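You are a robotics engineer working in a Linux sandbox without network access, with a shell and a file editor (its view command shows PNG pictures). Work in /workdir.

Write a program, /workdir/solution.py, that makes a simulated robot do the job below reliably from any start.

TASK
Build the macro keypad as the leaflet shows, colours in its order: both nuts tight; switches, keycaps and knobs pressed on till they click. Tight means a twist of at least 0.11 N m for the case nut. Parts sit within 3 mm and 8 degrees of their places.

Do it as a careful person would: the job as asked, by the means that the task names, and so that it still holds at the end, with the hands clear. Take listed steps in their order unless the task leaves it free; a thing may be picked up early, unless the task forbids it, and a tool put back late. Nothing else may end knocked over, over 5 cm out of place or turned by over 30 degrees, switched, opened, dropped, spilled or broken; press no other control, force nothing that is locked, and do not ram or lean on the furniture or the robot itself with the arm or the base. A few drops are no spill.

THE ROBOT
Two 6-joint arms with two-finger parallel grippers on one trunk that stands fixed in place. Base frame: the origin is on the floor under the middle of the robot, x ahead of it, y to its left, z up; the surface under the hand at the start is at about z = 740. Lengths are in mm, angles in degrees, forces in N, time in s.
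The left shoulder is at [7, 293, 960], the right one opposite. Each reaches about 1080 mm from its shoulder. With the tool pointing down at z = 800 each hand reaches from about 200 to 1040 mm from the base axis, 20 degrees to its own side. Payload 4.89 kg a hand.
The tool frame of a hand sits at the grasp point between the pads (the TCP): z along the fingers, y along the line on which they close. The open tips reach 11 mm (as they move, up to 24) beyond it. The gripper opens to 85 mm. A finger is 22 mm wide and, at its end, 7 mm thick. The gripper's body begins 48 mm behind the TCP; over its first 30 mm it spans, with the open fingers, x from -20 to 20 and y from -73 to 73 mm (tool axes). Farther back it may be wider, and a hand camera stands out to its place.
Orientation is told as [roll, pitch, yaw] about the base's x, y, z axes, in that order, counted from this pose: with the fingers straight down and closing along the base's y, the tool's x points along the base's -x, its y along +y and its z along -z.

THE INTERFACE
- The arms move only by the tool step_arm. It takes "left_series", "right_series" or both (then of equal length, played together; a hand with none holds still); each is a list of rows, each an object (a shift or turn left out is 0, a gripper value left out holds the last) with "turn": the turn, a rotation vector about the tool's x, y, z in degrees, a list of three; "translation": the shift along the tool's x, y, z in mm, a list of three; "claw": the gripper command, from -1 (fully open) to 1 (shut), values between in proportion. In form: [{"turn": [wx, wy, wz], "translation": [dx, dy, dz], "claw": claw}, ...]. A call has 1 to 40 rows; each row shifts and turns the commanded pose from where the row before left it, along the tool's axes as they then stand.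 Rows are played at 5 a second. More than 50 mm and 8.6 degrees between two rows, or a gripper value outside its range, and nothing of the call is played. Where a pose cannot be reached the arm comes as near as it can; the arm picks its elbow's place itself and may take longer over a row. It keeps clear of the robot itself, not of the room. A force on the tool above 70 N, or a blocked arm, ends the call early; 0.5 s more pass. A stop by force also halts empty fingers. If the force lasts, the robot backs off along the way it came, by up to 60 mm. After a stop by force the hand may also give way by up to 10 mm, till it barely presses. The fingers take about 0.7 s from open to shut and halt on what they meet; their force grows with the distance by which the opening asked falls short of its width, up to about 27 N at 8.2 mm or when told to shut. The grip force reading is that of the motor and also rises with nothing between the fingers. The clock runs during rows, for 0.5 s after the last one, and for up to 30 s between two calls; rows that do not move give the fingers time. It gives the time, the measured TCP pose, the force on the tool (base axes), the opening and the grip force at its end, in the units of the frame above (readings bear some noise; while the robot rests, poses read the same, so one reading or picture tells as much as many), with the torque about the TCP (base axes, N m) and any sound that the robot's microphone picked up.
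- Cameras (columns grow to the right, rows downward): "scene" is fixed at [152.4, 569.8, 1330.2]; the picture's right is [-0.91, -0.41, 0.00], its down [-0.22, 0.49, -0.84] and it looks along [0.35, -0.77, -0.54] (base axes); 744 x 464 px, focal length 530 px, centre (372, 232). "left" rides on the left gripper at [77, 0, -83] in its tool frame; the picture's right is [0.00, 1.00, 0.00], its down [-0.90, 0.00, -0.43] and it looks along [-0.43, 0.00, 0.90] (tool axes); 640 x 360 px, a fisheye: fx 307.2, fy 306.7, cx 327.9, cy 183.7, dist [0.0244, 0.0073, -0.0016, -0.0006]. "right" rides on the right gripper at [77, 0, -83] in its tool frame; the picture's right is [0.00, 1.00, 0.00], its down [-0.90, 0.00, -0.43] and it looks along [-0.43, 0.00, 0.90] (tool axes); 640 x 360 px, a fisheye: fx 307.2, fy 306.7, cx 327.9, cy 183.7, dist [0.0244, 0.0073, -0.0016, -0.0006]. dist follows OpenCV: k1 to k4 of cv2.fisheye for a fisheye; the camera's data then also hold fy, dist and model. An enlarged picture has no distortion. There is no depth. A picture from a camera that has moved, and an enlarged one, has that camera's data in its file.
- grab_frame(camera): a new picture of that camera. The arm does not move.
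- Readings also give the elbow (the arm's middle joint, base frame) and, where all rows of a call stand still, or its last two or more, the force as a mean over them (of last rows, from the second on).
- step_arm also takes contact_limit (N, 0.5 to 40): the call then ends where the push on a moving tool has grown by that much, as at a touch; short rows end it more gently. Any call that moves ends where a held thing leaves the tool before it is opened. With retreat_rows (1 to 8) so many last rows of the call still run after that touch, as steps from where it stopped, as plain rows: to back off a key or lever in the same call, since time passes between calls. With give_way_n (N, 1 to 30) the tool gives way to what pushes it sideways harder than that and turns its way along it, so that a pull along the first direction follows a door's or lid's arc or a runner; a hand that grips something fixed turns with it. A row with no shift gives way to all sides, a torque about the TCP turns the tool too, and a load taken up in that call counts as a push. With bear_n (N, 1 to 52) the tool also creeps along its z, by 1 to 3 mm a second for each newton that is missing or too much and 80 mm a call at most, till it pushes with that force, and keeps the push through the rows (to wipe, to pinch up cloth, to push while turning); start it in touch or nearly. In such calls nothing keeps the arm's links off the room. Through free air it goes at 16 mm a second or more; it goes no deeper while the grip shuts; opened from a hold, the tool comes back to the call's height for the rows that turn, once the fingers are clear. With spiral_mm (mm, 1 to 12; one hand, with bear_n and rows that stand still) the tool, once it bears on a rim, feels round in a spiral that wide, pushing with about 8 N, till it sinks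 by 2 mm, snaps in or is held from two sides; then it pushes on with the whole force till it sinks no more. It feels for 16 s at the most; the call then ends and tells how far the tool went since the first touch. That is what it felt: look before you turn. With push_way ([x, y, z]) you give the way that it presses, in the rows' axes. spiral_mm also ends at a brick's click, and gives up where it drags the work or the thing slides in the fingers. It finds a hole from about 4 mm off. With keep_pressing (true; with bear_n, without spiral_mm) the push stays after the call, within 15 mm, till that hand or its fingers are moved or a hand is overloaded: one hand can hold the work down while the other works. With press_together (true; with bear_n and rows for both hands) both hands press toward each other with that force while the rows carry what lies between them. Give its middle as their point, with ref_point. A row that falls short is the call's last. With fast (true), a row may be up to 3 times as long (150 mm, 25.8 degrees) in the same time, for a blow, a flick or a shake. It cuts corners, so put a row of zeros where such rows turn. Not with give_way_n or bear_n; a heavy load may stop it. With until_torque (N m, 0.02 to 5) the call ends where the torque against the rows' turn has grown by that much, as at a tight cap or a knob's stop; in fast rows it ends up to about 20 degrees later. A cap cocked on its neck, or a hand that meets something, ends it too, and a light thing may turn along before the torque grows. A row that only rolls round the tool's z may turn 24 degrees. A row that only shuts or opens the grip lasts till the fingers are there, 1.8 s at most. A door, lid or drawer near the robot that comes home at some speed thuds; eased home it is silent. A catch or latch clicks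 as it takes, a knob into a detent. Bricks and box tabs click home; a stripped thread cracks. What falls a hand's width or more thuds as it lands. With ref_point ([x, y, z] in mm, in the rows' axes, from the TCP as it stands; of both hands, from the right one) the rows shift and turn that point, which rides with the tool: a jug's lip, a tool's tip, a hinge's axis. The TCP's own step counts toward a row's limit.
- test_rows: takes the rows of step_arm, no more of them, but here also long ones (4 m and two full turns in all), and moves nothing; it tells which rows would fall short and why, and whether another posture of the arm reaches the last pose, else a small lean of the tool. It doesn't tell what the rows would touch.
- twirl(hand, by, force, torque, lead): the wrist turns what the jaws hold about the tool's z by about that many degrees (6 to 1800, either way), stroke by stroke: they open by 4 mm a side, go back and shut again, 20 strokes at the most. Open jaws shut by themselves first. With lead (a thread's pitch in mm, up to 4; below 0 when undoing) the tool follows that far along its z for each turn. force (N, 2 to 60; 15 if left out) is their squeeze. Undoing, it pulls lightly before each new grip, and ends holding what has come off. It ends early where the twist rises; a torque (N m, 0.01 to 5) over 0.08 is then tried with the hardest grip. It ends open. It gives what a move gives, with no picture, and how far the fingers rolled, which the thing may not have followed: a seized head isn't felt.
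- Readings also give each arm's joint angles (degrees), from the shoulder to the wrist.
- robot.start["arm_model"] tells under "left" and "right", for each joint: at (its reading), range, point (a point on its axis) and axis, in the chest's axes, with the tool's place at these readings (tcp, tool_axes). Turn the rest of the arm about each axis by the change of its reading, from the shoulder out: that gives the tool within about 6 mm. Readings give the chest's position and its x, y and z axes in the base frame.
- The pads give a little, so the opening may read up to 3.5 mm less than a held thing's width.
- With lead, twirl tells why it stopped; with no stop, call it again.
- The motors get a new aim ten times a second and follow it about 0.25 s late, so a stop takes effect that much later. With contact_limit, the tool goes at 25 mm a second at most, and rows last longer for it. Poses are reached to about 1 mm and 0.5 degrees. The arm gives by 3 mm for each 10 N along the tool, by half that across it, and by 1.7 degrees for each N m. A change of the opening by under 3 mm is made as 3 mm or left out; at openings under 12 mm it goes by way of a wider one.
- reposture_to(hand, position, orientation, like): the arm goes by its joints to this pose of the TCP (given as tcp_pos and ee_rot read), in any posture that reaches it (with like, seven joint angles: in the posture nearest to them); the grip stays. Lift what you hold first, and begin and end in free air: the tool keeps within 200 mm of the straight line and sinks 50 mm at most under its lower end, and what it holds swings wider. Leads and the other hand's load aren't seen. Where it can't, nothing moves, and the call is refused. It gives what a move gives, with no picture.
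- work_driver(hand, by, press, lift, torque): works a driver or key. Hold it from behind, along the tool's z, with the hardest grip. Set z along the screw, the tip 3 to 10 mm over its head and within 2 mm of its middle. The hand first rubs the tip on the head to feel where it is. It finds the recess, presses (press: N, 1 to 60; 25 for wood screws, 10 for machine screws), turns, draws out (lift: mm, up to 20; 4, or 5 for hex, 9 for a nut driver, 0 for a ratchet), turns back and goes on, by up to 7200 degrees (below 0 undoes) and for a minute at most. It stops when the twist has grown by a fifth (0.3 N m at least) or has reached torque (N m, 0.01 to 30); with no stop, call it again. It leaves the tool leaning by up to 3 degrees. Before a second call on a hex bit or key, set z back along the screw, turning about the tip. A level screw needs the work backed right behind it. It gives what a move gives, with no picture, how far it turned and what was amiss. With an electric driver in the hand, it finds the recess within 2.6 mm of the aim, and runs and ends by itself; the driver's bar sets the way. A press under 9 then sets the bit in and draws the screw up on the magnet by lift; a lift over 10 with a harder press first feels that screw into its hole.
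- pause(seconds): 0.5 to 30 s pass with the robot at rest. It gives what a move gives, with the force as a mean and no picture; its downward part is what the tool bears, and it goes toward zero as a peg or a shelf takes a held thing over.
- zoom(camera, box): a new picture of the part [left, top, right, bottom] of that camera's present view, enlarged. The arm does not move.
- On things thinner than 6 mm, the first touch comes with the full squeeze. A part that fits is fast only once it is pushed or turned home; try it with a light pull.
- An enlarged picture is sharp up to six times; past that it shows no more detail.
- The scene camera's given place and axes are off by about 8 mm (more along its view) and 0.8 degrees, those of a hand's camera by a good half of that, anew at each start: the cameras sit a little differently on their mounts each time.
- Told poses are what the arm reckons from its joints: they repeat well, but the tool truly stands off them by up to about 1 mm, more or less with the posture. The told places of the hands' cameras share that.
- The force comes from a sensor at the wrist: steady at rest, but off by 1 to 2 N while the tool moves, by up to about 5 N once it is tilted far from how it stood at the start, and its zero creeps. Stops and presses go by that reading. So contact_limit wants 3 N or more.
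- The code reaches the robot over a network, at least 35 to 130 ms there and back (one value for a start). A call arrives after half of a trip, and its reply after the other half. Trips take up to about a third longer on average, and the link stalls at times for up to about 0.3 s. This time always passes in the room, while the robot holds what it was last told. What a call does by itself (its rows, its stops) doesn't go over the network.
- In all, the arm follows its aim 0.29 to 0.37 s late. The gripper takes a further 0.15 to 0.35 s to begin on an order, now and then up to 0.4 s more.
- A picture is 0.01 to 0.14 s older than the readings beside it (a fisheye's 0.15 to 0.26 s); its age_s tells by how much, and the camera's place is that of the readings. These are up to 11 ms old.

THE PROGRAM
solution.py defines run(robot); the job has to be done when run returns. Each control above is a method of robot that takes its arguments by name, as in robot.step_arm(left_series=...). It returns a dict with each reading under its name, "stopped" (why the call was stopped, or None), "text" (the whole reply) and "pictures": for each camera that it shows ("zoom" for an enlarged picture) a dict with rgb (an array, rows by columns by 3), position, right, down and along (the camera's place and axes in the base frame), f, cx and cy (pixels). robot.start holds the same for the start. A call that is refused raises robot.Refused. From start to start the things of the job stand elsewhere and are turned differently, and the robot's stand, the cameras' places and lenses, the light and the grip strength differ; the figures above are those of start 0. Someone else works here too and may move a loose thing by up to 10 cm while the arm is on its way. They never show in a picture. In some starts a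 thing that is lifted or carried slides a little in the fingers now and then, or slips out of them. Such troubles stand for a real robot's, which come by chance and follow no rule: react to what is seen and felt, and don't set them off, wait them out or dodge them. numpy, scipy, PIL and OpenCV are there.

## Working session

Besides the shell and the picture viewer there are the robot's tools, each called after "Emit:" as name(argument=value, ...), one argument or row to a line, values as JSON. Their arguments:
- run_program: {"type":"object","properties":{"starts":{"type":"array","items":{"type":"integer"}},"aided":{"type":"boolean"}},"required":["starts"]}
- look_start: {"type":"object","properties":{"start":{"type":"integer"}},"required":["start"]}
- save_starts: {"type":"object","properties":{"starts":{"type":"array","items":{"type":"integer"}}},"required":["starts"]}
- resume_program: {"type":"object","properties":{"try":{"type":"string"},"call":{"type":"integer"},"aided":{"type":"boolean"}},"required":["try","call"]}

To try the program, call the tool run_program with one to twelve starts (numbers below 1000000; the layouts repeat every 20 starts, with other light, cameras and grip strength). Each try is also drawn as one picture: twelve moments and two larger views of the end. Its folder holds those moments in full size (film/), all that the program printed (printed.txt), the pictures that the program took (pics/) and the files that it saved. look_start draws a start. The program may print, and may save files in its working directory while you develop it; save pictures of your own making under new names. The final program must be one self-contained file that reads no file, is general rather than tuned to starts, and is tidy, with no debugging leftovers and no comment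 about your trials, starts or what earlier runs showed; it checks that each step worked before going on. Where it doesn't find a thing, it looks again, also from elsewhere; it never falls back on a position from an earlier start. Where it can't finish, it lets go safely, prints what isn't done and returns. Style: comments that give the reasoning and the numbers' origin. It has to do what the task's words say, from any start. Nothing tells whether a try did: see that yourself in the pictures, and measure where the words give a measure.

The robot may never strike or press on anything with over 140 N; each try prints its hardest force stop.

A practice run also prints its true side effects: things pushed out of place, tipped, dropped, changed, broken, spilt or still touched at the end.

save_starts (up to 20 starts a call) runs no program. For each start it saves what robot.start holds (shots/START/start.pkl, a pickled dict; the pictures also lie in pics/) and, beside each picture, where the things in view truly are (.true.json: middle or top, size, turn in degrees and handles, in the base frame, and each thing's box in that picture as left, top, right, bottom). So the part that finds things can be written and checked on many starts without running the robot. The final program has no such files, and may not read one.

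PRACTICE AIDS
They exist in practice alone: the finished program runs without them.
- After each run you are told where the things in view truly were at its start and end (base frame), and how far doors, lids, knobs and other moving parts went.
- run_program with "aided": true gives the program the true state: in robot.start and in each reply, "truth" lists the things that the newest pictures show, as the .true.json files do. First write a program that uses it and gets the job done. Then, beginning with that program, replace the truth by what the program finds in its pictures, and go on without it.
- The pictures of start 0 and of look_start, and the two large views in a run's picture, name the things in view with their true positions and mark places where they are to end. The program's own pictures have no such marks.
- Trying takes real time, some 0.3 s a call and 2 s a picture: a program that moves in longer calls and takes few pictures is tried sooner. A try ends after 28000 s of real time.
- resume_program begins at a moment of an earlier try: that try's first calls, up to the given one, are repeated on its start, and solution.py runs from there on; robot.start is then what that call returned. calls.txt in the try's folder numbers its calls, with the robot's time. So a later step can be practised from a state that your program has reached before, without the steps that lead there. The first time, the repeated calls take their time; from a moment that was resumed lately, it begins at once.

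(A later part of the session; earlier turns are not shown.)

View /tmp/m.png

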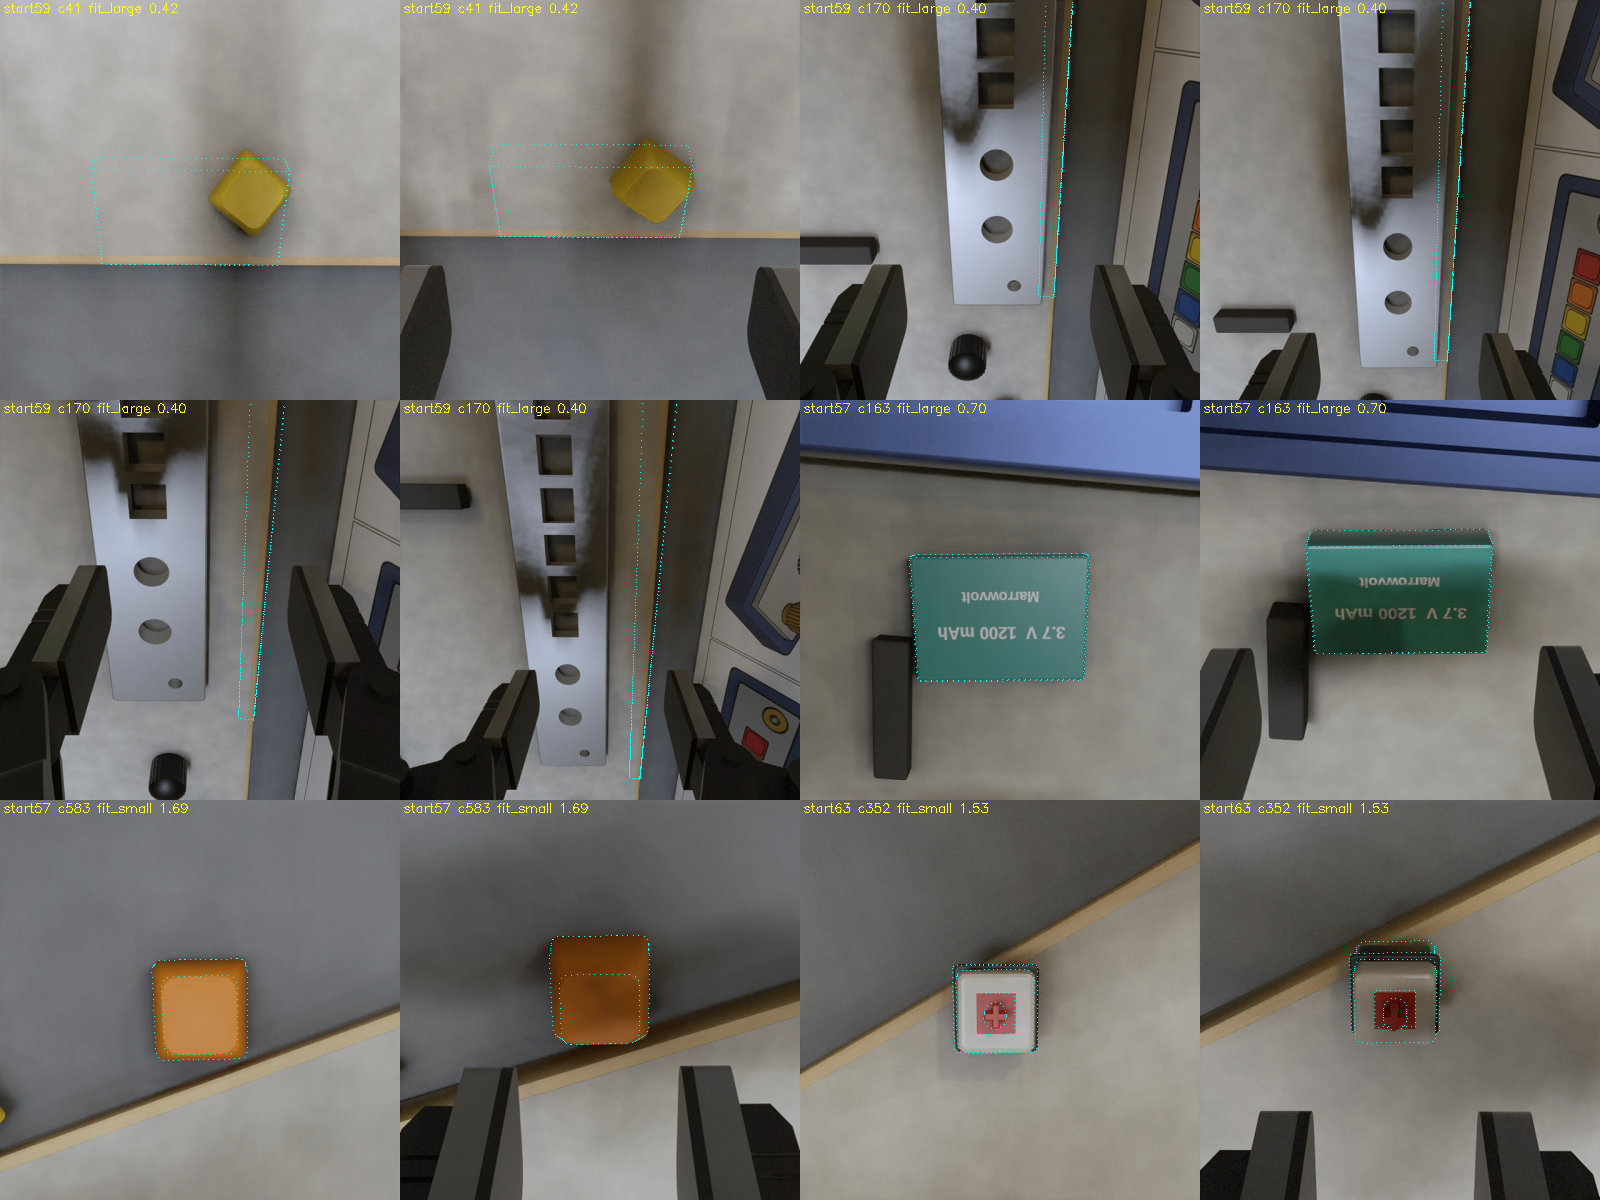

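```bash
cd /workdir; wc -l src/*.py; ls
```

```text
   191 src/10_geometry.py
   202 src/20_vision.py
   102 src/30_things.py
   282 src/35_finding.py
   283 src/40_hand.py
   210 src/50_bench.py
   132 src/55_moving.py
   341 src/60_handling.py
   277 src/70_job.py
  2020 total
data
dev
pics
runs
shots
solution.py
src
start0
```

```bash
cd /workdir; cat src/40_hand.py
```

```text
# ---------------------------------------------------------------------------------------------
# A hand: its form, its reach, its moves and its camera. The gripper's sizes were measured in
# pictures of it; the arm's come from robot.start["arm_model"].
# ---------------------------------------------------------------------------------------------

FULL_WIDTH = 85.2
CAMERA_TILT = 25.5
MOUNT = Pose([76.8, 0, -83.1], turn(Y * -CAMERA_TILT) @ turn(Z * 90))  # the camera in the tool frame, as told
ARM_BASE = np.array([60, 420, 0])  # the left arm's, from the chest
ARM_OFFSET, ARM_LENGTH, WRIST_LINK, TOOL_LENGTH, WRIST_RADIUS = 134, 817, 100, 242, 55


def tip_depth(width):
    """How far the tips reach beyond the TCP: they swing on links of 57.5 mm."""
    return np.sqrt(57.49 ** 2 - (width / 2 - 5.7) ** 2) - 33


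@functools.lru_cache(None)
def fingers(width):
    """The fingers' shape in the tool frame, at an opening in whole mm."""
    tip, solids = tip_depth(width), []
    for side in (1, -1):
        def y(*beyond):
            return side * (width / 2 + np.array(beyond))
        pad = box((-11, 11), y(0, 6.5), (tip, tip - 37))
        holder = [box((-7.5, 7.5), y(6.5, 11), [tip - 6.5]), box((-7.5, 7.5), y(6.5, 13), (tip - 12, tip - 40))]
        links = [box((-14, 14), y(0, 13), [tip - 37]), box((-14, 14), y(0, 30), (tip - 47, tip - 55)),
                 box((-20, 20), (side * 10, side * 73), (-62, -72))]
        solids += [[pad], holder, links]
    return Shape(solids)


@functools.lru_cache(None)
def gripper(width):
    """The fingers with all that is behind them."""
    body = [box((-20, 20), (-37, 37), [-60]), circle(37.5, -100), circle(40, -190)]
    plug = box((-54, -30), (-18, 18), (-85, -122))
    camera = [box([x], (-15, 15), [z]) for x, z in ((89, -85), (99, -106), (63, -94), (73, -120))]
    return Shape([[solid] for solid in fingers(width).solids] + [body, [plug], camera])


def finger_edges(width):
    """Points on the pads' outline as the hand's camera sees it.

    Gives them with the outline's direction and with the direction away from the black gripper.
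    """
    tip, lines = tip_depth(width), []
    for s in (1, -1):
        y = s * (width / 2 + 0.02)
        lines += [((11, y + s * 1.5, tip - 3.17), (11, y + s * 5.5, tip - 3.17), Z, 5),
                  ((11, y + s * 6.48, tip - 4), (11, y + s * 6.48, tip - 7), s * Y, 3),
                  ((6, y, tip + 0.35), (-6, y, tip + 0.35), -s * Y, 6),
                  ((-11, y, tip - 6), (-11, y, tip - 34), -s * Y, 14),
                  ((-11, y + s * 0.8, tip - 37), (-11, y + s * 2.2, tip - 37), -Z, 3)]
    rows = [(point, unit(np.subtract(b, a)), out) for a, b, out, count in lines for point in np.linspace(a, b, count)]
    return [np.array(column) for column in zip(*rows)]


def fit_mount(views, widths):
    """Where the camera truly sits, from pictures of the fingers, and the share of edges met."""
    def mount(x):
        return MOUNT * Pose(x[:3], turn(x[3:]))

    def seen(view, x):
        return View(None, view.f, view.centre, mount(x))

    def outward(view, x, points, directions, out):
        uv, normal = seen(view, x).normals(points, directions)
        return uv, normal * np.sign(((seen(view, x).project(points + 0.1 * out) - uv) * normal).sum(1))[:, None]

    models = [finger_edges(width) for width in widths]
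    greys = [view.rgb.mean(2).astype(np.float32) for view in views]
    # First every shift of up to 13 mm, for the most steps from dark to bright across the outline.
    shifts, score = box(*[np.arange(-13, 14.0)] * 3), 0
    for view, grey, model in zip(views, greys, models):
        normal = outward(view, np.zeros(6), *model)[1]
        uv = seen(view, np.zeros(6)).project(model[0] - (shifts @ MOUNT.R.T)[:, None])
        image = cv2.GaussianBlur(np.log(grey + 10), (0, 0), 2)
        score = score + np.clip(sample(image, uv + 3 * normal) - sample(image, uv - 3 * normal), -0.5, 0.5).sum(1)
    x = np.r_[shifts[np.argmax(score)], 0, 0, 0]
    for span in (7, 4, 2.5):
        found = []
        for view, grey, model in zip(views, greys, models):
            uv, normal = outward(view, x, *model)
            k = np.arange(-span - 1, span + 1.01, 0.5)
            profile = sample(cv2.GaussianBlur(grey, (0, 0), 1), uv[:, None] + normal[:, None] * k[:, None])
            rise = profile[:, 2:] - profile[:, :-2]
            best = np.clip(np.argmax(rise, 1), 1, rise.shape[1] - 2)
            offset, height, peaked = peak_of(rise, best)
            found.append((uv + normal * (k[best + 1] + 0.5 * offset)[:, None], normal, peaked & (height > 3)))

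        def errors(x):
            return np.concatenate([((seen(view, x).project(model[0]) - uv) * normal).sum(1) * good
                                   for view, model, (uv, normal, good) in zip(views, models, found)] + [0.3 * x[3:]])
        x = least_squares(errors, x, loss="cauchy", f_scale=span / 8).x
    met = (np.abs(errors(x)[:-3]) < 0.7) & np.concatenate([good for _, _, good in found])
    # The fingers' sizes fix the fit only up to a constant; this one makes views from all sides agree.
    return mount(x + [0, -0.15, -0.7, -0.12, 0, 0]), met.mean()


class Hand:
    def __init__(self, robot, side):
        self.robot, self.side, self.sign = robot, side, 1 if side == "left" else -1
        self.base = robot.start["chest position"] + ARM_BASE * [1, self.sign, 1]
        self.mount, self.white = MOUNT, np.ones(3)
        self.thing = self.hold = None  # what it holds, and that thing's pose in the tool frame
        self.grip_width = self.clicks = 0
        self.read(robot.start)
        self.aim = self.pose  # the commanded pose, from which the next row goes on

    def read(self, reply):
        self.stopped = reply.get("stopped") or ""
        self.clicks += any(sound in reply.get("text", "").partition("heard")[2] for sound in ("snap", "click"))
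        turned = Rotation.from_euler("xyz", reply[self.side + "_ee_rot"], degrees=True).as_matrix()
        self.pose = Pose(reply[self.side + "_tcp_pos"], turned @ DOWN)
        self.width = reply[self.side + "_width"]
        self.force = np.array(reply[self.side + "_force"])

    # Reach

    def arm_axes(self, p, z):
        """The wrist's centre, the arm's sideways axis and the axis of the wrist's middle joint."""
        wrist = p - TOOL_LENGTH * z
        out = wrist - self.base
        heading = np.arctan2(out[1], out[0]) + self.sign * np.arcsin(min(1, ARM_OFFSET / np.hypot(*out[:2])))
        across = np.array([-np.sin(heading), np.cos(heading), 0])
        return wrist, across, unit(np.cross(z, across))

    def unrolled(self, p, z):
        """The tool's axes with the last joint at zero."""
        x = -self.arm_axes(p, z)[2]
        return np.c_[x, np.cross(z, x), z]

    def roll(self, pose):
        return Pose(R=self.unrolled(pose.p, pose.R[:, 2]).T @ pose.R).yaw

    def wrist_points(self, pose):
        wrist, across, middle = self.arm_axes(pose.p, pose.R[:, 2])
        inner = wrist - WRIST_LINK * middle
        return np.array([wrist, inner, inner + self.sign * ARM_OFFSET * across])

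    def reaches(self, pose):
        """With some way left to the stretched arm, the straight wrist and the roll's end at 175."""
        across = self.arm_axes(pose.p, pose.R[:, 2])[1]
        stretch = np.linalg.norm(self.wrist_points(pose)[2] - self.base)
        return 200 < stretch < ARM_LENGTH - 10 and abs(pose.R[:, 2] @ across) < 0.93 and abs(self.roll(pose)) < 168

    # Moves

    def way(self, start, goal, step=45):
        """Poses along a straight line, one for each row. The roll never goes round its far end."""
        tilt = turn_vector(turn_onto(start.R[:, 2], goal.R[:, 2]))
        first, last = self.roll(start), self.roll(goal)
        count = max(1, int(np.ceil(np.linalg.norm(goal.p - start.p) / step)))
        while True:
            poses = []
            for t in np.arange(1, count + 1) / count:
                p, z = start.p + t * (goal.p - start.p), turn(t * tilt) @ start.R[:, 2]
                poses.append(Pose(p, self.unrolled(p, z) @ turn(Z * (first + t * (last - first)))))
            largest = max(np.linalg.norm(turn_vector(a.R.T @ b.R)) for a, b in zip([start] + poses, poses))
            if largest < 8.3:
                return poses
            count = max(count + 1, int(count * largest / 8.3))

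    def rows(self, poses, width=None):
        rows = []
        for pose in poses:
            step = self.aim.inverse() * pose
            rows.append({"translation": step.p.tolist(), "turn": turn_vector(step.R).tolist()})
            self.aim = pose
        if width is not None:  # the opening is nearly linear in the command; these points are measured
            rows[0]["claw"] = float(np.interp(width, (0, 17.2, 30.4, 42.4, 64.3, FULL_WIDTH),
                                              (1, 0.6, 0.3, 0, -0.5, -1)))
        return rows

    def settle(self):
        """Keeps the aim true to where the arm says that it is."""
        off, turned = self.pose.p - self.aim.p, turn_vector(self.pose.R @ self.aim.R.T)
        if np.linalg.norm(off) > 2.5 or np.linalg.norm(turned) > 1:
            self.aim = self.pose
        elif np.linalg.norm(self.force) < 3:  # the arm scatters by 0.3 mm, so only a share is taken over
            self.aim = Pose(self.aim.p + 0.4 * off, turn(0.4 * turned) @ self.aim.R)

    def call(self, control, **arguments):
        try:
            return getattr(self.robot, control)(**arguments)
        except self.robot.Refused as refusal:
            self.aim = self.pose
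            raise Trouble(f"{control} was refused: {refusal}")

    def play(self, rows, **options):
        self.read(self.call("step_arm", **{self.side + "_series": rows}, **options))
        if "the measured one" in self.stopped:
            self.aim = self.pose
        elif self.stopped or "bear_n" in options:  # the aim ends as far along the tool as it got
            self.aim = self.aim.shifted(self.aim.R[:, 2] * (self.aim.inverse()(self.pose.p))[2])
        self.settle()
        if self.thing and self.width < self.grip_width - 3:
            thing, self.thing = self.thing, None
            self.set_width(0)
            if self.width < 1.5:
                raise Trouble(f"the {thing} left the fingers")
            self.thing, self.grip_width = thing, self.width
            raise Trouble(f"the {thing} has turned in the fingers")

    def follow(self, poses, width=None):
        """Goes through free air; the last rows stand still, so that the arm catches up."""
        poses, stops = poses + 2 * poses[-1:], 0
        while poses:
            leg, poses = poses[:40], poses[40:]
            self.play(self.rows(leg, width))
            if self.stopped:
                stops += 1
                if "left the tool" not in self.stopped or stops > 2:
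                    raise Trouble(f"the {self.side} arm was stopped: {self.stopped}")
                # Something came free that only touched the fingers, or what is held is still there.
                k = np.argmin([np.linalg.norm(pose.p - self.pose.p) for pose in leg])
                poses = self.way(self.aim, leg[k]) + leg[k:] + poses

    def move(self, goal, width=None, step=45):
        self.follow(self.way(self.aim, goal, step), width)

    def feel_to(self, goal, step):
        """Goes slowly along the tool and stops at a touch. Gives the way that is left.

        A jolt of the arm or some rubbing stops it too, but then it gets farther at the next go.
        """
        left = np.inf
        for _ in range(6):
            self.play(self.rows(self.way(self.aim, goal, step) + [goal]), contact_limit=5)
            before, left = left, self.way_to(goal)
            if not self.stopped or left < 2 or before - left < 1:
                break
        return left

    def way_to(self, goal):
        """How far ahead of the tool a pose lies."""
        return float(self.pose.inverse()(goal.p)[2])

    def press(self, force):
        """Pushes along the tool for a second."""
        self.play([{}] * 5, bear_n=force)

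    def set_width(self, width):
        self.play(self.rows([self.aim], width))
        if self.stopped:  # a rebound of the fingers counts as a loss and ends the call
            self.play(self.rows([self.aim], width))

    def let_go(self, gap):
        self.thing = None
        self.set_width(min(FULL_WIDTH, self.width + 2 * gap))

    # Camera

    def zoom(self, u, v, half):
        """Enlarges a square of the camera's frame, as near to a pixel as the frame allows."""
        u, v = np.clip((u, v), half, (640 - half, 360 - half)).tolist()
        picture = self.call("zoom", camera=self.side, box=[u - half, v - half, u + half, v + half])["pictures"]["zoom"]
        blockers = [(fingers(round(self.width)), self.pose)]
        if self.thing:
            blockers.append((self.thing.kind, self.pose * self.hold))
        # The tool's reading is steadier than the camera's told place. Pixel centres lie at halves.
        return View(np.float32(picture["rgb"] / self.white), picture["f"],
                    (picture["cx"] - 0.5, picture["cy"] - 0.5), self.pose * self.mount, blockers)

    def look(self, point, size):
        """An enlarged picture about `size` mm wide around a point."""
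        ray = (self.pose * self.mount).inverse()(point)
        off_axis = np.radians(angle(ray, Z))
        uv = np.array([327.9, 183.7]) + 307 * off_axis * (1 + 0.0244 * off_axis ** 2) * unit(ray[:2])
        return self.zoom(*uv, min(179, round(307 * np.arctan(size / 2 / np.linalg.norm(ray)))))

    def calibrate(self):
        """Finds the camera's true place from the fingers; they need a bright ground behind them."""
        views, widths = [], []
        for width in (FULL_WIDTH, 42.4):
            self.set_width(width)
            views.append(self.zoom(328, 290, 160))
            widths.append(self.width)
        self.mount, met = fit_mount(views, widths)
        return met
```

```bash
cd /workdir; cat src/55_moving.py src/70_job.py
```

```text
# ---------------------------------------------------------------------------------------------
# Getting about over the bench, and looking it over.
# ---------------------------------------------------------------------------------------------

TRAVEL_Z = 850  # the tips, and what they hold, then pass 35 mm over the tallest part
SURVEY_Z = 1050  # from here a picture shows 300 mm of the bench, and a part is 30 pixels wide
HOVER = 45  # this far back from a grasp the camera sees the part past the fingers
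WRIST_BALL = (WRIST_RADIUS + 10) * unit(box(*[(-1, 0, 1)] * 3))


class Mover:
    def __init__(self, robot):
        self.robot, self.bench = robot, Bench()
        self.hands = [Hand(robot, "left"), Hand(robot, "right")]

    def skin(self, hand, pose, width):
        """Points on the gripper and the wrist."""
        return np.vstack([pose(gripper(round(width)).cloud)] + [p + WRIST_BALL for p in hand.wrist_points(pose)])

    def raised(self, hand, pose, height):
        """The pose at that height at least, drawn toward the arm's base till it is in reach."""
        pose = pose.shifted(Z * max(0, height - pose.p[2]))
        inward = unit((hand.base - pose.p) * [1, 1, 0])
        return next((pose.shifted(inward * by) for by in range(0, 400, 10) if hand.reaches(pose.shifted(inward * by))),
                    pose)

    def is_free(self, hand, pose, width):
        """Whether hand and load keep a finger's breadth from everything."""
        points = self.skin(hand, pose, width)
        if hand.thing:
            points = np.vstack([points, (pose * hand.hold)(hand.thing.kind.cloud)])
        return points[:, 2].min() > MAT_Z + 12 and self.bench.room(points, 13) > 12 and self.bench.clutter_depth(points) < 0

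    def travel(self, hand, goal, width=None):
        """To a pose in free air: straight if it is near, else up, across as low as is free, and down."""
        self.make_way(hand)
        start, widest = hand.aim, max(hand.width, width or 0)
        near = np.linalg.norm(goal.p - start.p) < 120
        for height in [0] * int(near) + [TRAVEL_Z, 880, 920, 980]:
            first, last = (self.raised(hand, pose, height) for pose in (start, goal))
            if all(self.is_free(hand, pose, widest) for pose in hand.way(first, last, 25)):
                break
        poses = []
        for a, b in ((start, first), (first, last), (last, goal)):
            if np.linalg.norm(a.p - b.p) > 1 or b is last:
                poses += [a] * bool(poses) + hand.way(a, b)  # a still row keeps the corner square
        hand.follow(poses, width)

    def park(self, hand):
        rest = Pose([420, 500 * hand.sign, SURVEY_Z], DOWN)
        if np.linalg.norm(hand.aim.p - rest.p) > 10:
            self.go_high(hand, rest)

    def go_high(self, hand, goal, width=None):
        """Straight up to over the rags and the leaflet's middle first."""
        if hand.aim.p[2] < 920:
            hand.move(self.raised(hand, hand.aim, 980))
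        hand.move(goal, width)

    def make_way(self, hand):
        for other in self.hands:
            if other is not hand:
                self.park(other)

    def station(self, hand, camera):
        """The pose, fingers down, that brings the camera nearest to a point at the survey's height."""
        return self.raised(hand, Pose([camera[0] + MOUNT.p[0], camera[1], SURVEY_Z], DOWN), SURVEY_Z)

    def get_ready(self):
        """Finds the case, and the cameras' colour casts and true places."""
        views = []
        for x in (480, 640, 340):
            for hand in self.hands:
                self.go_high(hand, self.station(hand, (x, 190 * hand.sign - 50)))
                view = hand.zoom(328, 180, 179)
                if len(views) < 2:  # most of what it shows is grey
                    colours = view.rgb[::8, ::8].reshape(-1, 3) + 2
                    hand.white = np.median(colours / colours.mean(1, keepdims=True), axis=0)
                    view.rgb = np.float32(view.rgb / hand.white)
                views.append(view)
            self.bench.keypad.pose, quality = find_large(CASE, views, np.array([x + 160, -50, 0]), MAT_Z, (260, 400))
            if quality > 0.2:
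                break
        else:
            raise Trouble("the case can't be seen")
        for hand in self.hands:
            # Pitched like this, the fingers stand out against the pale mat beside the case.
            for x, y in ((-20, 210), (20, 250), (-60, 170)):
                place = self.bench.keypad.pose.p + [x, y * hand.sign, 0]
                self.go_high(hand, self.raised(hand, Pose(place, turn(Y * CAMERA_TILT) @ DOWN), 930))
                if hand.calibrate() > 0.65:
                    break
            else:
                raise Trouble(f"the {hand.side} camera doesn't show the fingers")

    def survey(self, attempt=0):
        """Looks over the whole bench in three rows, then at the keypad; each attempt from other places."""
        middle = self.bench.keypad.pose.p
        shift = [(0, 0), (-35, 35), (45, -35), (-60, -25)][attempt % 4]
        views = []

        def look_from(hand, camera):
            self.go_high(hand, self.station(hand, camera), FULL_WIDTH)
            views.extend(hand.look(camera + [75, y, 0], 310) for y in (-105, 105))

        for x, hand in itertools.product((135, -45, -230), self.hands):
            look_from(hand, middle + np.r_[np.add((x, 195 * hand.sign), shift), 0])
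        hand = self.hands[attempt % 2]
        self.make_way(hand)
        look_from(hand, middle - X * 55)
        self.bench.read(views, middle + X * 20)

    def picture_keypad(self, hand):
        """The keypad in its own frame, always seen from the same place and so in the same light."""
        keypad = self.bench.keypad
        self.travel(hand, self.raised(hand, Pose(keypad.pose.p + [42, 0, 175], DOWN), TRAVEL_Z), 40)
        view = hand.look(keypad.middle, 340)
        pose = fit_keypad(self.bench.face, keypad.pose, [view], keypad.middle)[0]
        return sample(view.tone(2), view.project(pose(KEYPAD_FIELD)))

    def read_leaflet(self):
        """The order of the caps' colours. A reading counts if it names each colour once."""
        picture = self.bench.leaflet((23, -90, 39))
        for back, hand in itertools.product((120, 170, 220), reversed(self.hands)):
            self.make_way(hand)
            self.go_high(hand, self.station(hand, picture - X * back))
            colours = leaflet_colours(self.bench.leaflet, hand.look(picture, 240))
            if sorted(colours) == sorted(CAP_HUES):
                return colours
        raise Trouble("the leaflet can't be read")


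# ---------------------------------------------------------------------------------------------
# The job.
# ---------------------------------------------------------------------------------------------

ATTEMPTS = 10  # for each part
NUT_TORQUE = 0.16  # N m: half as much again as the 0.11 asked for, for the sensor's error
CLICK_FORCES = (22, 33, 40)  # N: push fits take 6 to 30
# A part that sticks on its rim is tried again at these shifts, about as large as its play.
SEARCH = [(0, 0)] + [turn(Z * way)[:2, 0] * r for r in (0.9, 1.8) for way in range(0, 360, 60)]


def steps(colours):
    """The leaflet's steps: each part's name, and its seat in the case's frame."""
    return ([(name, (*at, POCKET_Z)) for name, at in POCKETS.items()]
            + [("board", (0, 0, BOARD_Z)), ("plate", (0, 0, PLATE_Z))]
            + [("nut", (*at, PLATE_TOP)) for at in STUDS]
            + [("switch", (*at, PLATE_Z)) for at in KEYS]
            + [(f"{colour} cap", (*at, PLATE_Z + 14.5)) for colour, at in zip(colours, KEYS)]
            + [("knob", (*at, PLATE_Z + 9.3)) for at in SHAFTS])


class Builder(Handler):
    def __init__(self, robot):
        super().__init__(robot)
        self.steps = steps(CAP_HUES)  # until the leaflet is read
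        self.last_picture = None  # a hand, and its picture of the keypad as it stands

    def build(self):
        self.get_ready()
        self.survey()
        self.steps = steps(self.read_leaflet())
        for name, place in self.steps[len(self.bench.built):]:
            for attempt in range(1, ATTEMPTS + 1):
                try:
                    if attempt > 1:
                        self.empty_hands()
                        self.survey(attempt - 1)
                        self.look_for_stray(name)
                    self.build_in(name, Pose(place))
                    break
                except Trouble as trouble:
                    print(f"{name}, attempt {attempt}: {trouble}")
                    if attempt == ATTEMPTS:
                        raise

    def look_for_stray(self, name):
        """A small part that fell onto the keypad is hard to tell from those in it, but for the change."""
        missing = self.bench.missing
        if missing and self.last_picture:
            hand, before = self.last_picture
            self.bench.add_stray(name if name in missing else missing[0], before, self.picture_keypad(hand))

    def build_in(self, name, seat):
        """Brings a part to its seat; first uncovers it or sets it right if need be."""
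        bench = self.bench
        for _ in range(7):
            thing, grasp = self.choose(name, seat)
            grasp = grasp or self.plan_relay(thing) or self.plan_look(thing)
            self.approach(thing, grasp)
            if str(thing) == name and self.has_gone_in(thing, seat):
                return self.finish_off(thing, grasp.hand, seat)
            grasp = self.plan_direct(thing, seat)[0] if str(thing) == name else None
            if grasp:
                self.pick(thing, grasp)
                return self.put_in(grasp, seat)
            if not bench.lying_on(thing) and (self.misses_at(thing) % 4 == 3 or not self.relay(thing)):
                self.nudge(thing)
        raise Trouble(f"the {name} couldn't be brought into a good hold")

    def choose(self, name, seat):
        """The thing to take next, which may be one that is in the way, and a direct grasp if it has one."""
        bench = self.bench
        if bench.uncovered:
            self.survey()
        found = ([thing for thing in bench.things if bench.over_keypad(thing.middle)]
                 or [thing for thing in bench.things if str(thing) == name]
                 or [thing for thing in bench.things if thing.kind is BOARD and thing.pose.p[2] > MAT_Z + 4])
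        if not found:  # nor does the board lie on something that may be this part
            raise Trouble(f"no {name} is to be seen")
        plans = [(self.plan_direct(thing, seat) if str(thing) == name else (None, np.inf), thing) for thing in found]
        (grasp, _), thing = min(plans, key=lambda plan: plan[0][1])
        return next(((other, None) for other in bench.lying_on(thing)), (thing, grasp))

    def has_gone_in(self, thing, seat):
        """Whether a part that was let go or lost already sits in its seat, if not yet home."""
        off = thing.middle - (self.bench.keypad.pose * seat)(thing.kind.middle)
        if thing.kind in SMALL:
            return np.hypot(*off[:2]) < 3 and off[2] < FITTINGS[thing.kind].stop + 2.5 and thing.pose.tilt < 8
        return np.hypot(*off[:2]) < 3 and off[2] < 2.5 and abs(wrap(thing.pose.tilt, 180)) < 5

    def finish_off(self, thing, hand, seat):
        """Tightens or presses home a part that was found in its seat."""
        seat = min((seat * like for like in likenesses(thing.kind)),
                   key=lambda place: abs(wrap((self.bench.keypad.pose * place).yaw - thing.pose.yaw)))
        if thing.kind not in SMALL and np.linalg.norm(turn_vector((self.bench.keypad.pose * seat).R.T @ thing.pose.R)) > 90:
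            print(f"The {thing} fell into its pocket the wrong way round, and the fingers can't get at it.")
        if thing.kind is NUT:
            grasp = self.plan_direct(thing, seat)[0]
            if grasp is None:
                raise Trouble("there is no room to turn the nut")
            hand = grasp.hand
            self.reach_for(thing, grasp)
            self.tighten(hand)
            hand.move(hand.aim.back(HOVER), step=20)
        self.bench.things.remove(thing)
        self.make_fast(hand, thing, seat, hand.clicks)

    def find_keypad(self, views, seat):
        """Case and mat are loose, so the keypad is measured anew around each seat."""
        keypad = self.bench.keypad
        pose, quality = fit_keypad(self.bench.face, keypad.pose, views, keypad.pose(seat.p))
        if quality < 0.4:
            raise Trouble("the keypad isn't where it was")
        keypad.pose = pose

    def check_hold(self, hand):
        """Measures how the part sits in the fingers now."""
        kind, expected = hand.thing.kind, hand.pose * hand.hold
        views = self.views_of(hand, kind, expected)
        for view in views:
            view.blockers.pop()  # the part itself
        # The fingers fix the part along y. A small part's tilt is only good to 2 degrees in one view.
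        small = kind in SMALL
        firm, slid = (refine(kind, expected, views, (3, 0.5, z, 1, 3, 1) if small else (3, 1, z, 3, 5, 3),
                             (4, 3, 2, 1.2, 0.7, 0.5), hand.pose.R) for z in (0, 3))
        pose, quality = slid if slid[1] > firm[1] + 0.04 else firm  # one view tells little of depth
        shift = pose(kind.middle) - expected(kind.middle)
        tilt = angle(pose.R[:, 2], expected.R[:, 2])
        hand.hold = hand.pose.inverse() * (expected.shifted(shift) if small and tilt < 4 else pose)
        if quality < 0.4 or np.linalg.norm(shift) > (4.5 if small else 8) or tilt > (5 if small else 8):
            raise Trouble(f"the {hand.thing} has slid in the fingers")

    def find_shaft(self, views, seat):
        """A knob's seat: the board has play, so a shaft stands up to 0.8 mm off its hole in the plate."""
        keypad = self.bench.keypad.pose
        starts = [keypad * Pose([*(seat.p[:2] + shift), 0]) for shift in SEARCH[:7]]
        pose, quality = max((refine(SHAFT, start, views, (1, 1, 0, 0, 0, 0), (1, 0.7, 0.5)) for start in starts),
                            key=lambda fit: fit[1])
        return Pose([*keypad.inverse()(pose.p)[:2], seat.p[2]], seat.R) if quality > 0.5 else seat

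    def lower_into(self, hand, seat):
        """Lowers what is held onto a seat, and feels around it till the part goes in."""
        kind, fitting = hand.thing.kind, FITTINGS[hand.thing.kind]

        def tool(height, shift):
            return self.bench.keypad.pose * seat.shifted([*shift, height]) * hand.hold.inverse()

        lowest = fitting.stop - 1.5 * (kind in SMALL)
        inside = fitting.stop + min(2.4, (fitting.rim - fitting.stop) / 2)
        for shift in SEARCH:
            hand.feel_to(tool(fitting.rim + 4, shift), 5)
            goal = tool(lowest, shift)
            if lowest + hand.feel_to(goal, 2) > fitting.rim + 4:
                raise Trouble(f"something lies on the seat of the {hand.thing}")
            if kind in SMALL and lowest + hand.way_to(goal) > inside:
                hand.press(9)  # enough for a chamfer to draw the arm aside; at 12 N a knob slides in the fingers
            if lowest + hand.way_to(goal) < inside:
                return
            hand.move(hand.aim.back(fitting.rim + 4 - lowest - hand.way_to(goal)))
        raise Trouble(f"the {hand.thing} doesn't go in")

    def put_in(self, grasp, seat):
        bench, hand, thing = self.bench, grasp.hand, grasp.hand.thing
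        kind, fitting = thing.kind, FITTINGS[thing.kind]
        seat = self.plan_seat(kind, grasp, seat)[0]
        if seat is None:
            raise Trouble(f"there is no room to bring the {thing} to its seat")

        def tool(aside, height):
            return bench.keypad.pose * seat.shifted([aside, 0, height]) * hand.hold.inverse()

        # A large part would hide the case, so it waits on the side away from the camera.
        aside = 0 if kind in SMALL else 60 if tool(0, 0).R[0, 0] < 0.5 else -60
        self.travel(hand, tool(aside, max(fitting.rim, SHAFT_TOP - seat.p[2]) + 30 + 5 * (kind in SMALL)))
        views = self.views_of(hand, kind, bench.keypad.pose * seat, 150)
        self.find_keypad(views, seat)
        self.check_hold(hand)
        if aside:  # it crosses the rim just above the pins, so that it would not fall far
            low = SHAFT_TOP + 7 - seat.p[2]
            hand.follow(hand.way(hand.aim, tool(aside, low)) + hand.way(tool(aside, low), tool(0, low), 30))
        clicks = hand.clicks
        self.lower_into(hand, self.find_shaft(views, seat) if kind is KNOB else seat)
        if kind is NUT:
            self.tighten(hand)
        else:
            if kind in (SWITCH, CAP) and hand.clicks == clicks:  # a knob would slide in the fingers first
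                hand.press(CLICK_FORCES[0])
            hand.let_go(3.5)
        hand.move(hand.aim.back(HOVER), step=20)
        self.make_fast(hand, thing, seat, clicks)

    def make_fast(self, hand, thing, seat, clicks):
        """Presses on a part that was let go unless it has clicked, and checks that it is home."""
        if thing.kind in (SWITCH, CAP, KNOB) and hand.clicks == clicks:
            self.check_seated(hand, thing, seat, FITTINGS[thing.kind].stop + 2)
            if not self.press_home(hand, thing.kind, seat):
                print(f"No click was heard from the {thing}.")
        self.check_seated(hand, thing, seat, 2.2)
        self.bench.add_built(thing, seat)
        self.last_picture = None
        if seat.p[2] >= PLATE_Z:
            self.last_picture = hand, self.picture_keypad(hand)

    def press_home(self, hand, kind, seat):
        """Presses on a part's top with the shut fingers; tells whether it clicked."""
        top = seat.p + Z * (kind.points[:, 2].max() + tip_depth(0))
        # Closed along the row of keys, the fingertips are narrower than the key pitch.
        tools = [self.bench.keypad.pose * Pose(top, turn(Z * yaw) @ DOWN) for yaw in (0, 180)]
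        tool = cheapest([(0, tool) for tool in tools], lambda tool: self.risk(hand, tool, 0))[0]
        if tool is None:
            raise Trouble(f"there is no room to press on the {kind.name}")
        clicks = hand.clicks
        self.travel(hand, tool.back(HOVER), 0)
        hand.move(tool.back(10), step=20)
        hand.feel_to(tool.back(-1), 2)
        for force in CLICK_FORCES:
            if hand.clicks == clicks:
                hand.press(force)
        hand.move(tool.back(HOVER - 15), step=20)
        hand.set_width(40)
        return hand.clicks > clicks

    def tighten(self, hand):
        """Screws the nut down its stud, 6 turns of 1 mm, till the twist has risen as asked."""
        hand.thing = None
        for _ in range(5):  # a call lasts a minute at most, which is about two and a half turns
            hand.read(hand.call("twirl", hand=hand.side, by=1800, force=15, torque=NUT_TORQUE, lead=1))
            hand.aim = hand.pose
            if "rose" in hand.stopped:
                return
        raise Trouble("the nut doesn't get tight")

    def seat_error(self, hand, kind, seat):
        """Looks at a seat: how far from it the part lies (infinite if it isn't seen there)."""
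        keypad = self.bench.keypad
        views = self.views_of(hand, kind, keypad.pose * seat, 110 if kind.radius < 100 else None)
        if kind.radius < 100:
            self.find_keypad([view.behind(kind, keypad.pose * seat) for view in views], seat)
        expected = keypad.pose * seat
        pose, quality = refine(kind, expected, [view.behind(keypad.kind, keypad.pose) for view in views],
                               (0.5, 0.5, 3, 2, 2, 2), (3, 2, 1.2, 0.7, 0.5))
        there = quality > 0.35 and (kind in SMALL or looks_right(kind, pose, views))
        return np.linalg.norm(pose(kind.middle) - expected(kind.middle)) if there else np.inf

    def check_seated(self, hand, thing, seat, tolerance):
        """Looks at the part that was let go, in doubt also from straight above."""
        if self.seat_error(hand, thing.kind, seat) > tolerance:
            self.travel(hand, self.raised(hand, hand.aim * Pose((-55, 0, -15)), TRAVEL_Z))
            if self.seat_error(hand, thing.kind, seat) > tolerance + 0.8:
                raise Trouble(f"the {thing} isn't home")

    def empty_hands(self):
        """Backs out of any touch, and sets down what is held."""
        for hand in self.hands:
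            if hand.aim.p[2] < TRAVEL_Z - 20:
                hand.move(hand.aim.back(25), step=15)
            if hand.thing:
                grasp = Grasp(hand, hand.hold.inverse(), hand.width)
                self.set_down(hand, self.plan_setting_down(hand.thing, grasp, hand.pose.p))

    def withdraw(self):
        """Ends with the hands empty and clear, as far as they can be moved."""
        for step in [self.empty_hands] + [functools.partial(self.park, hand) for hand in self.hands]:
            try:
                step()
            except Trouble as trouble:
                print(trouble)


def run(robot):
    builder = Builder(robot)
    try:
        builder.build()
    except Trouble as trouble:
        left = [name for name, _ in builder.steps[len(builder.bench.built):]]
        print(f"Stopped because {trouble}. Not built in: {', '.join(left)}.")
    builder.withdraw()
```

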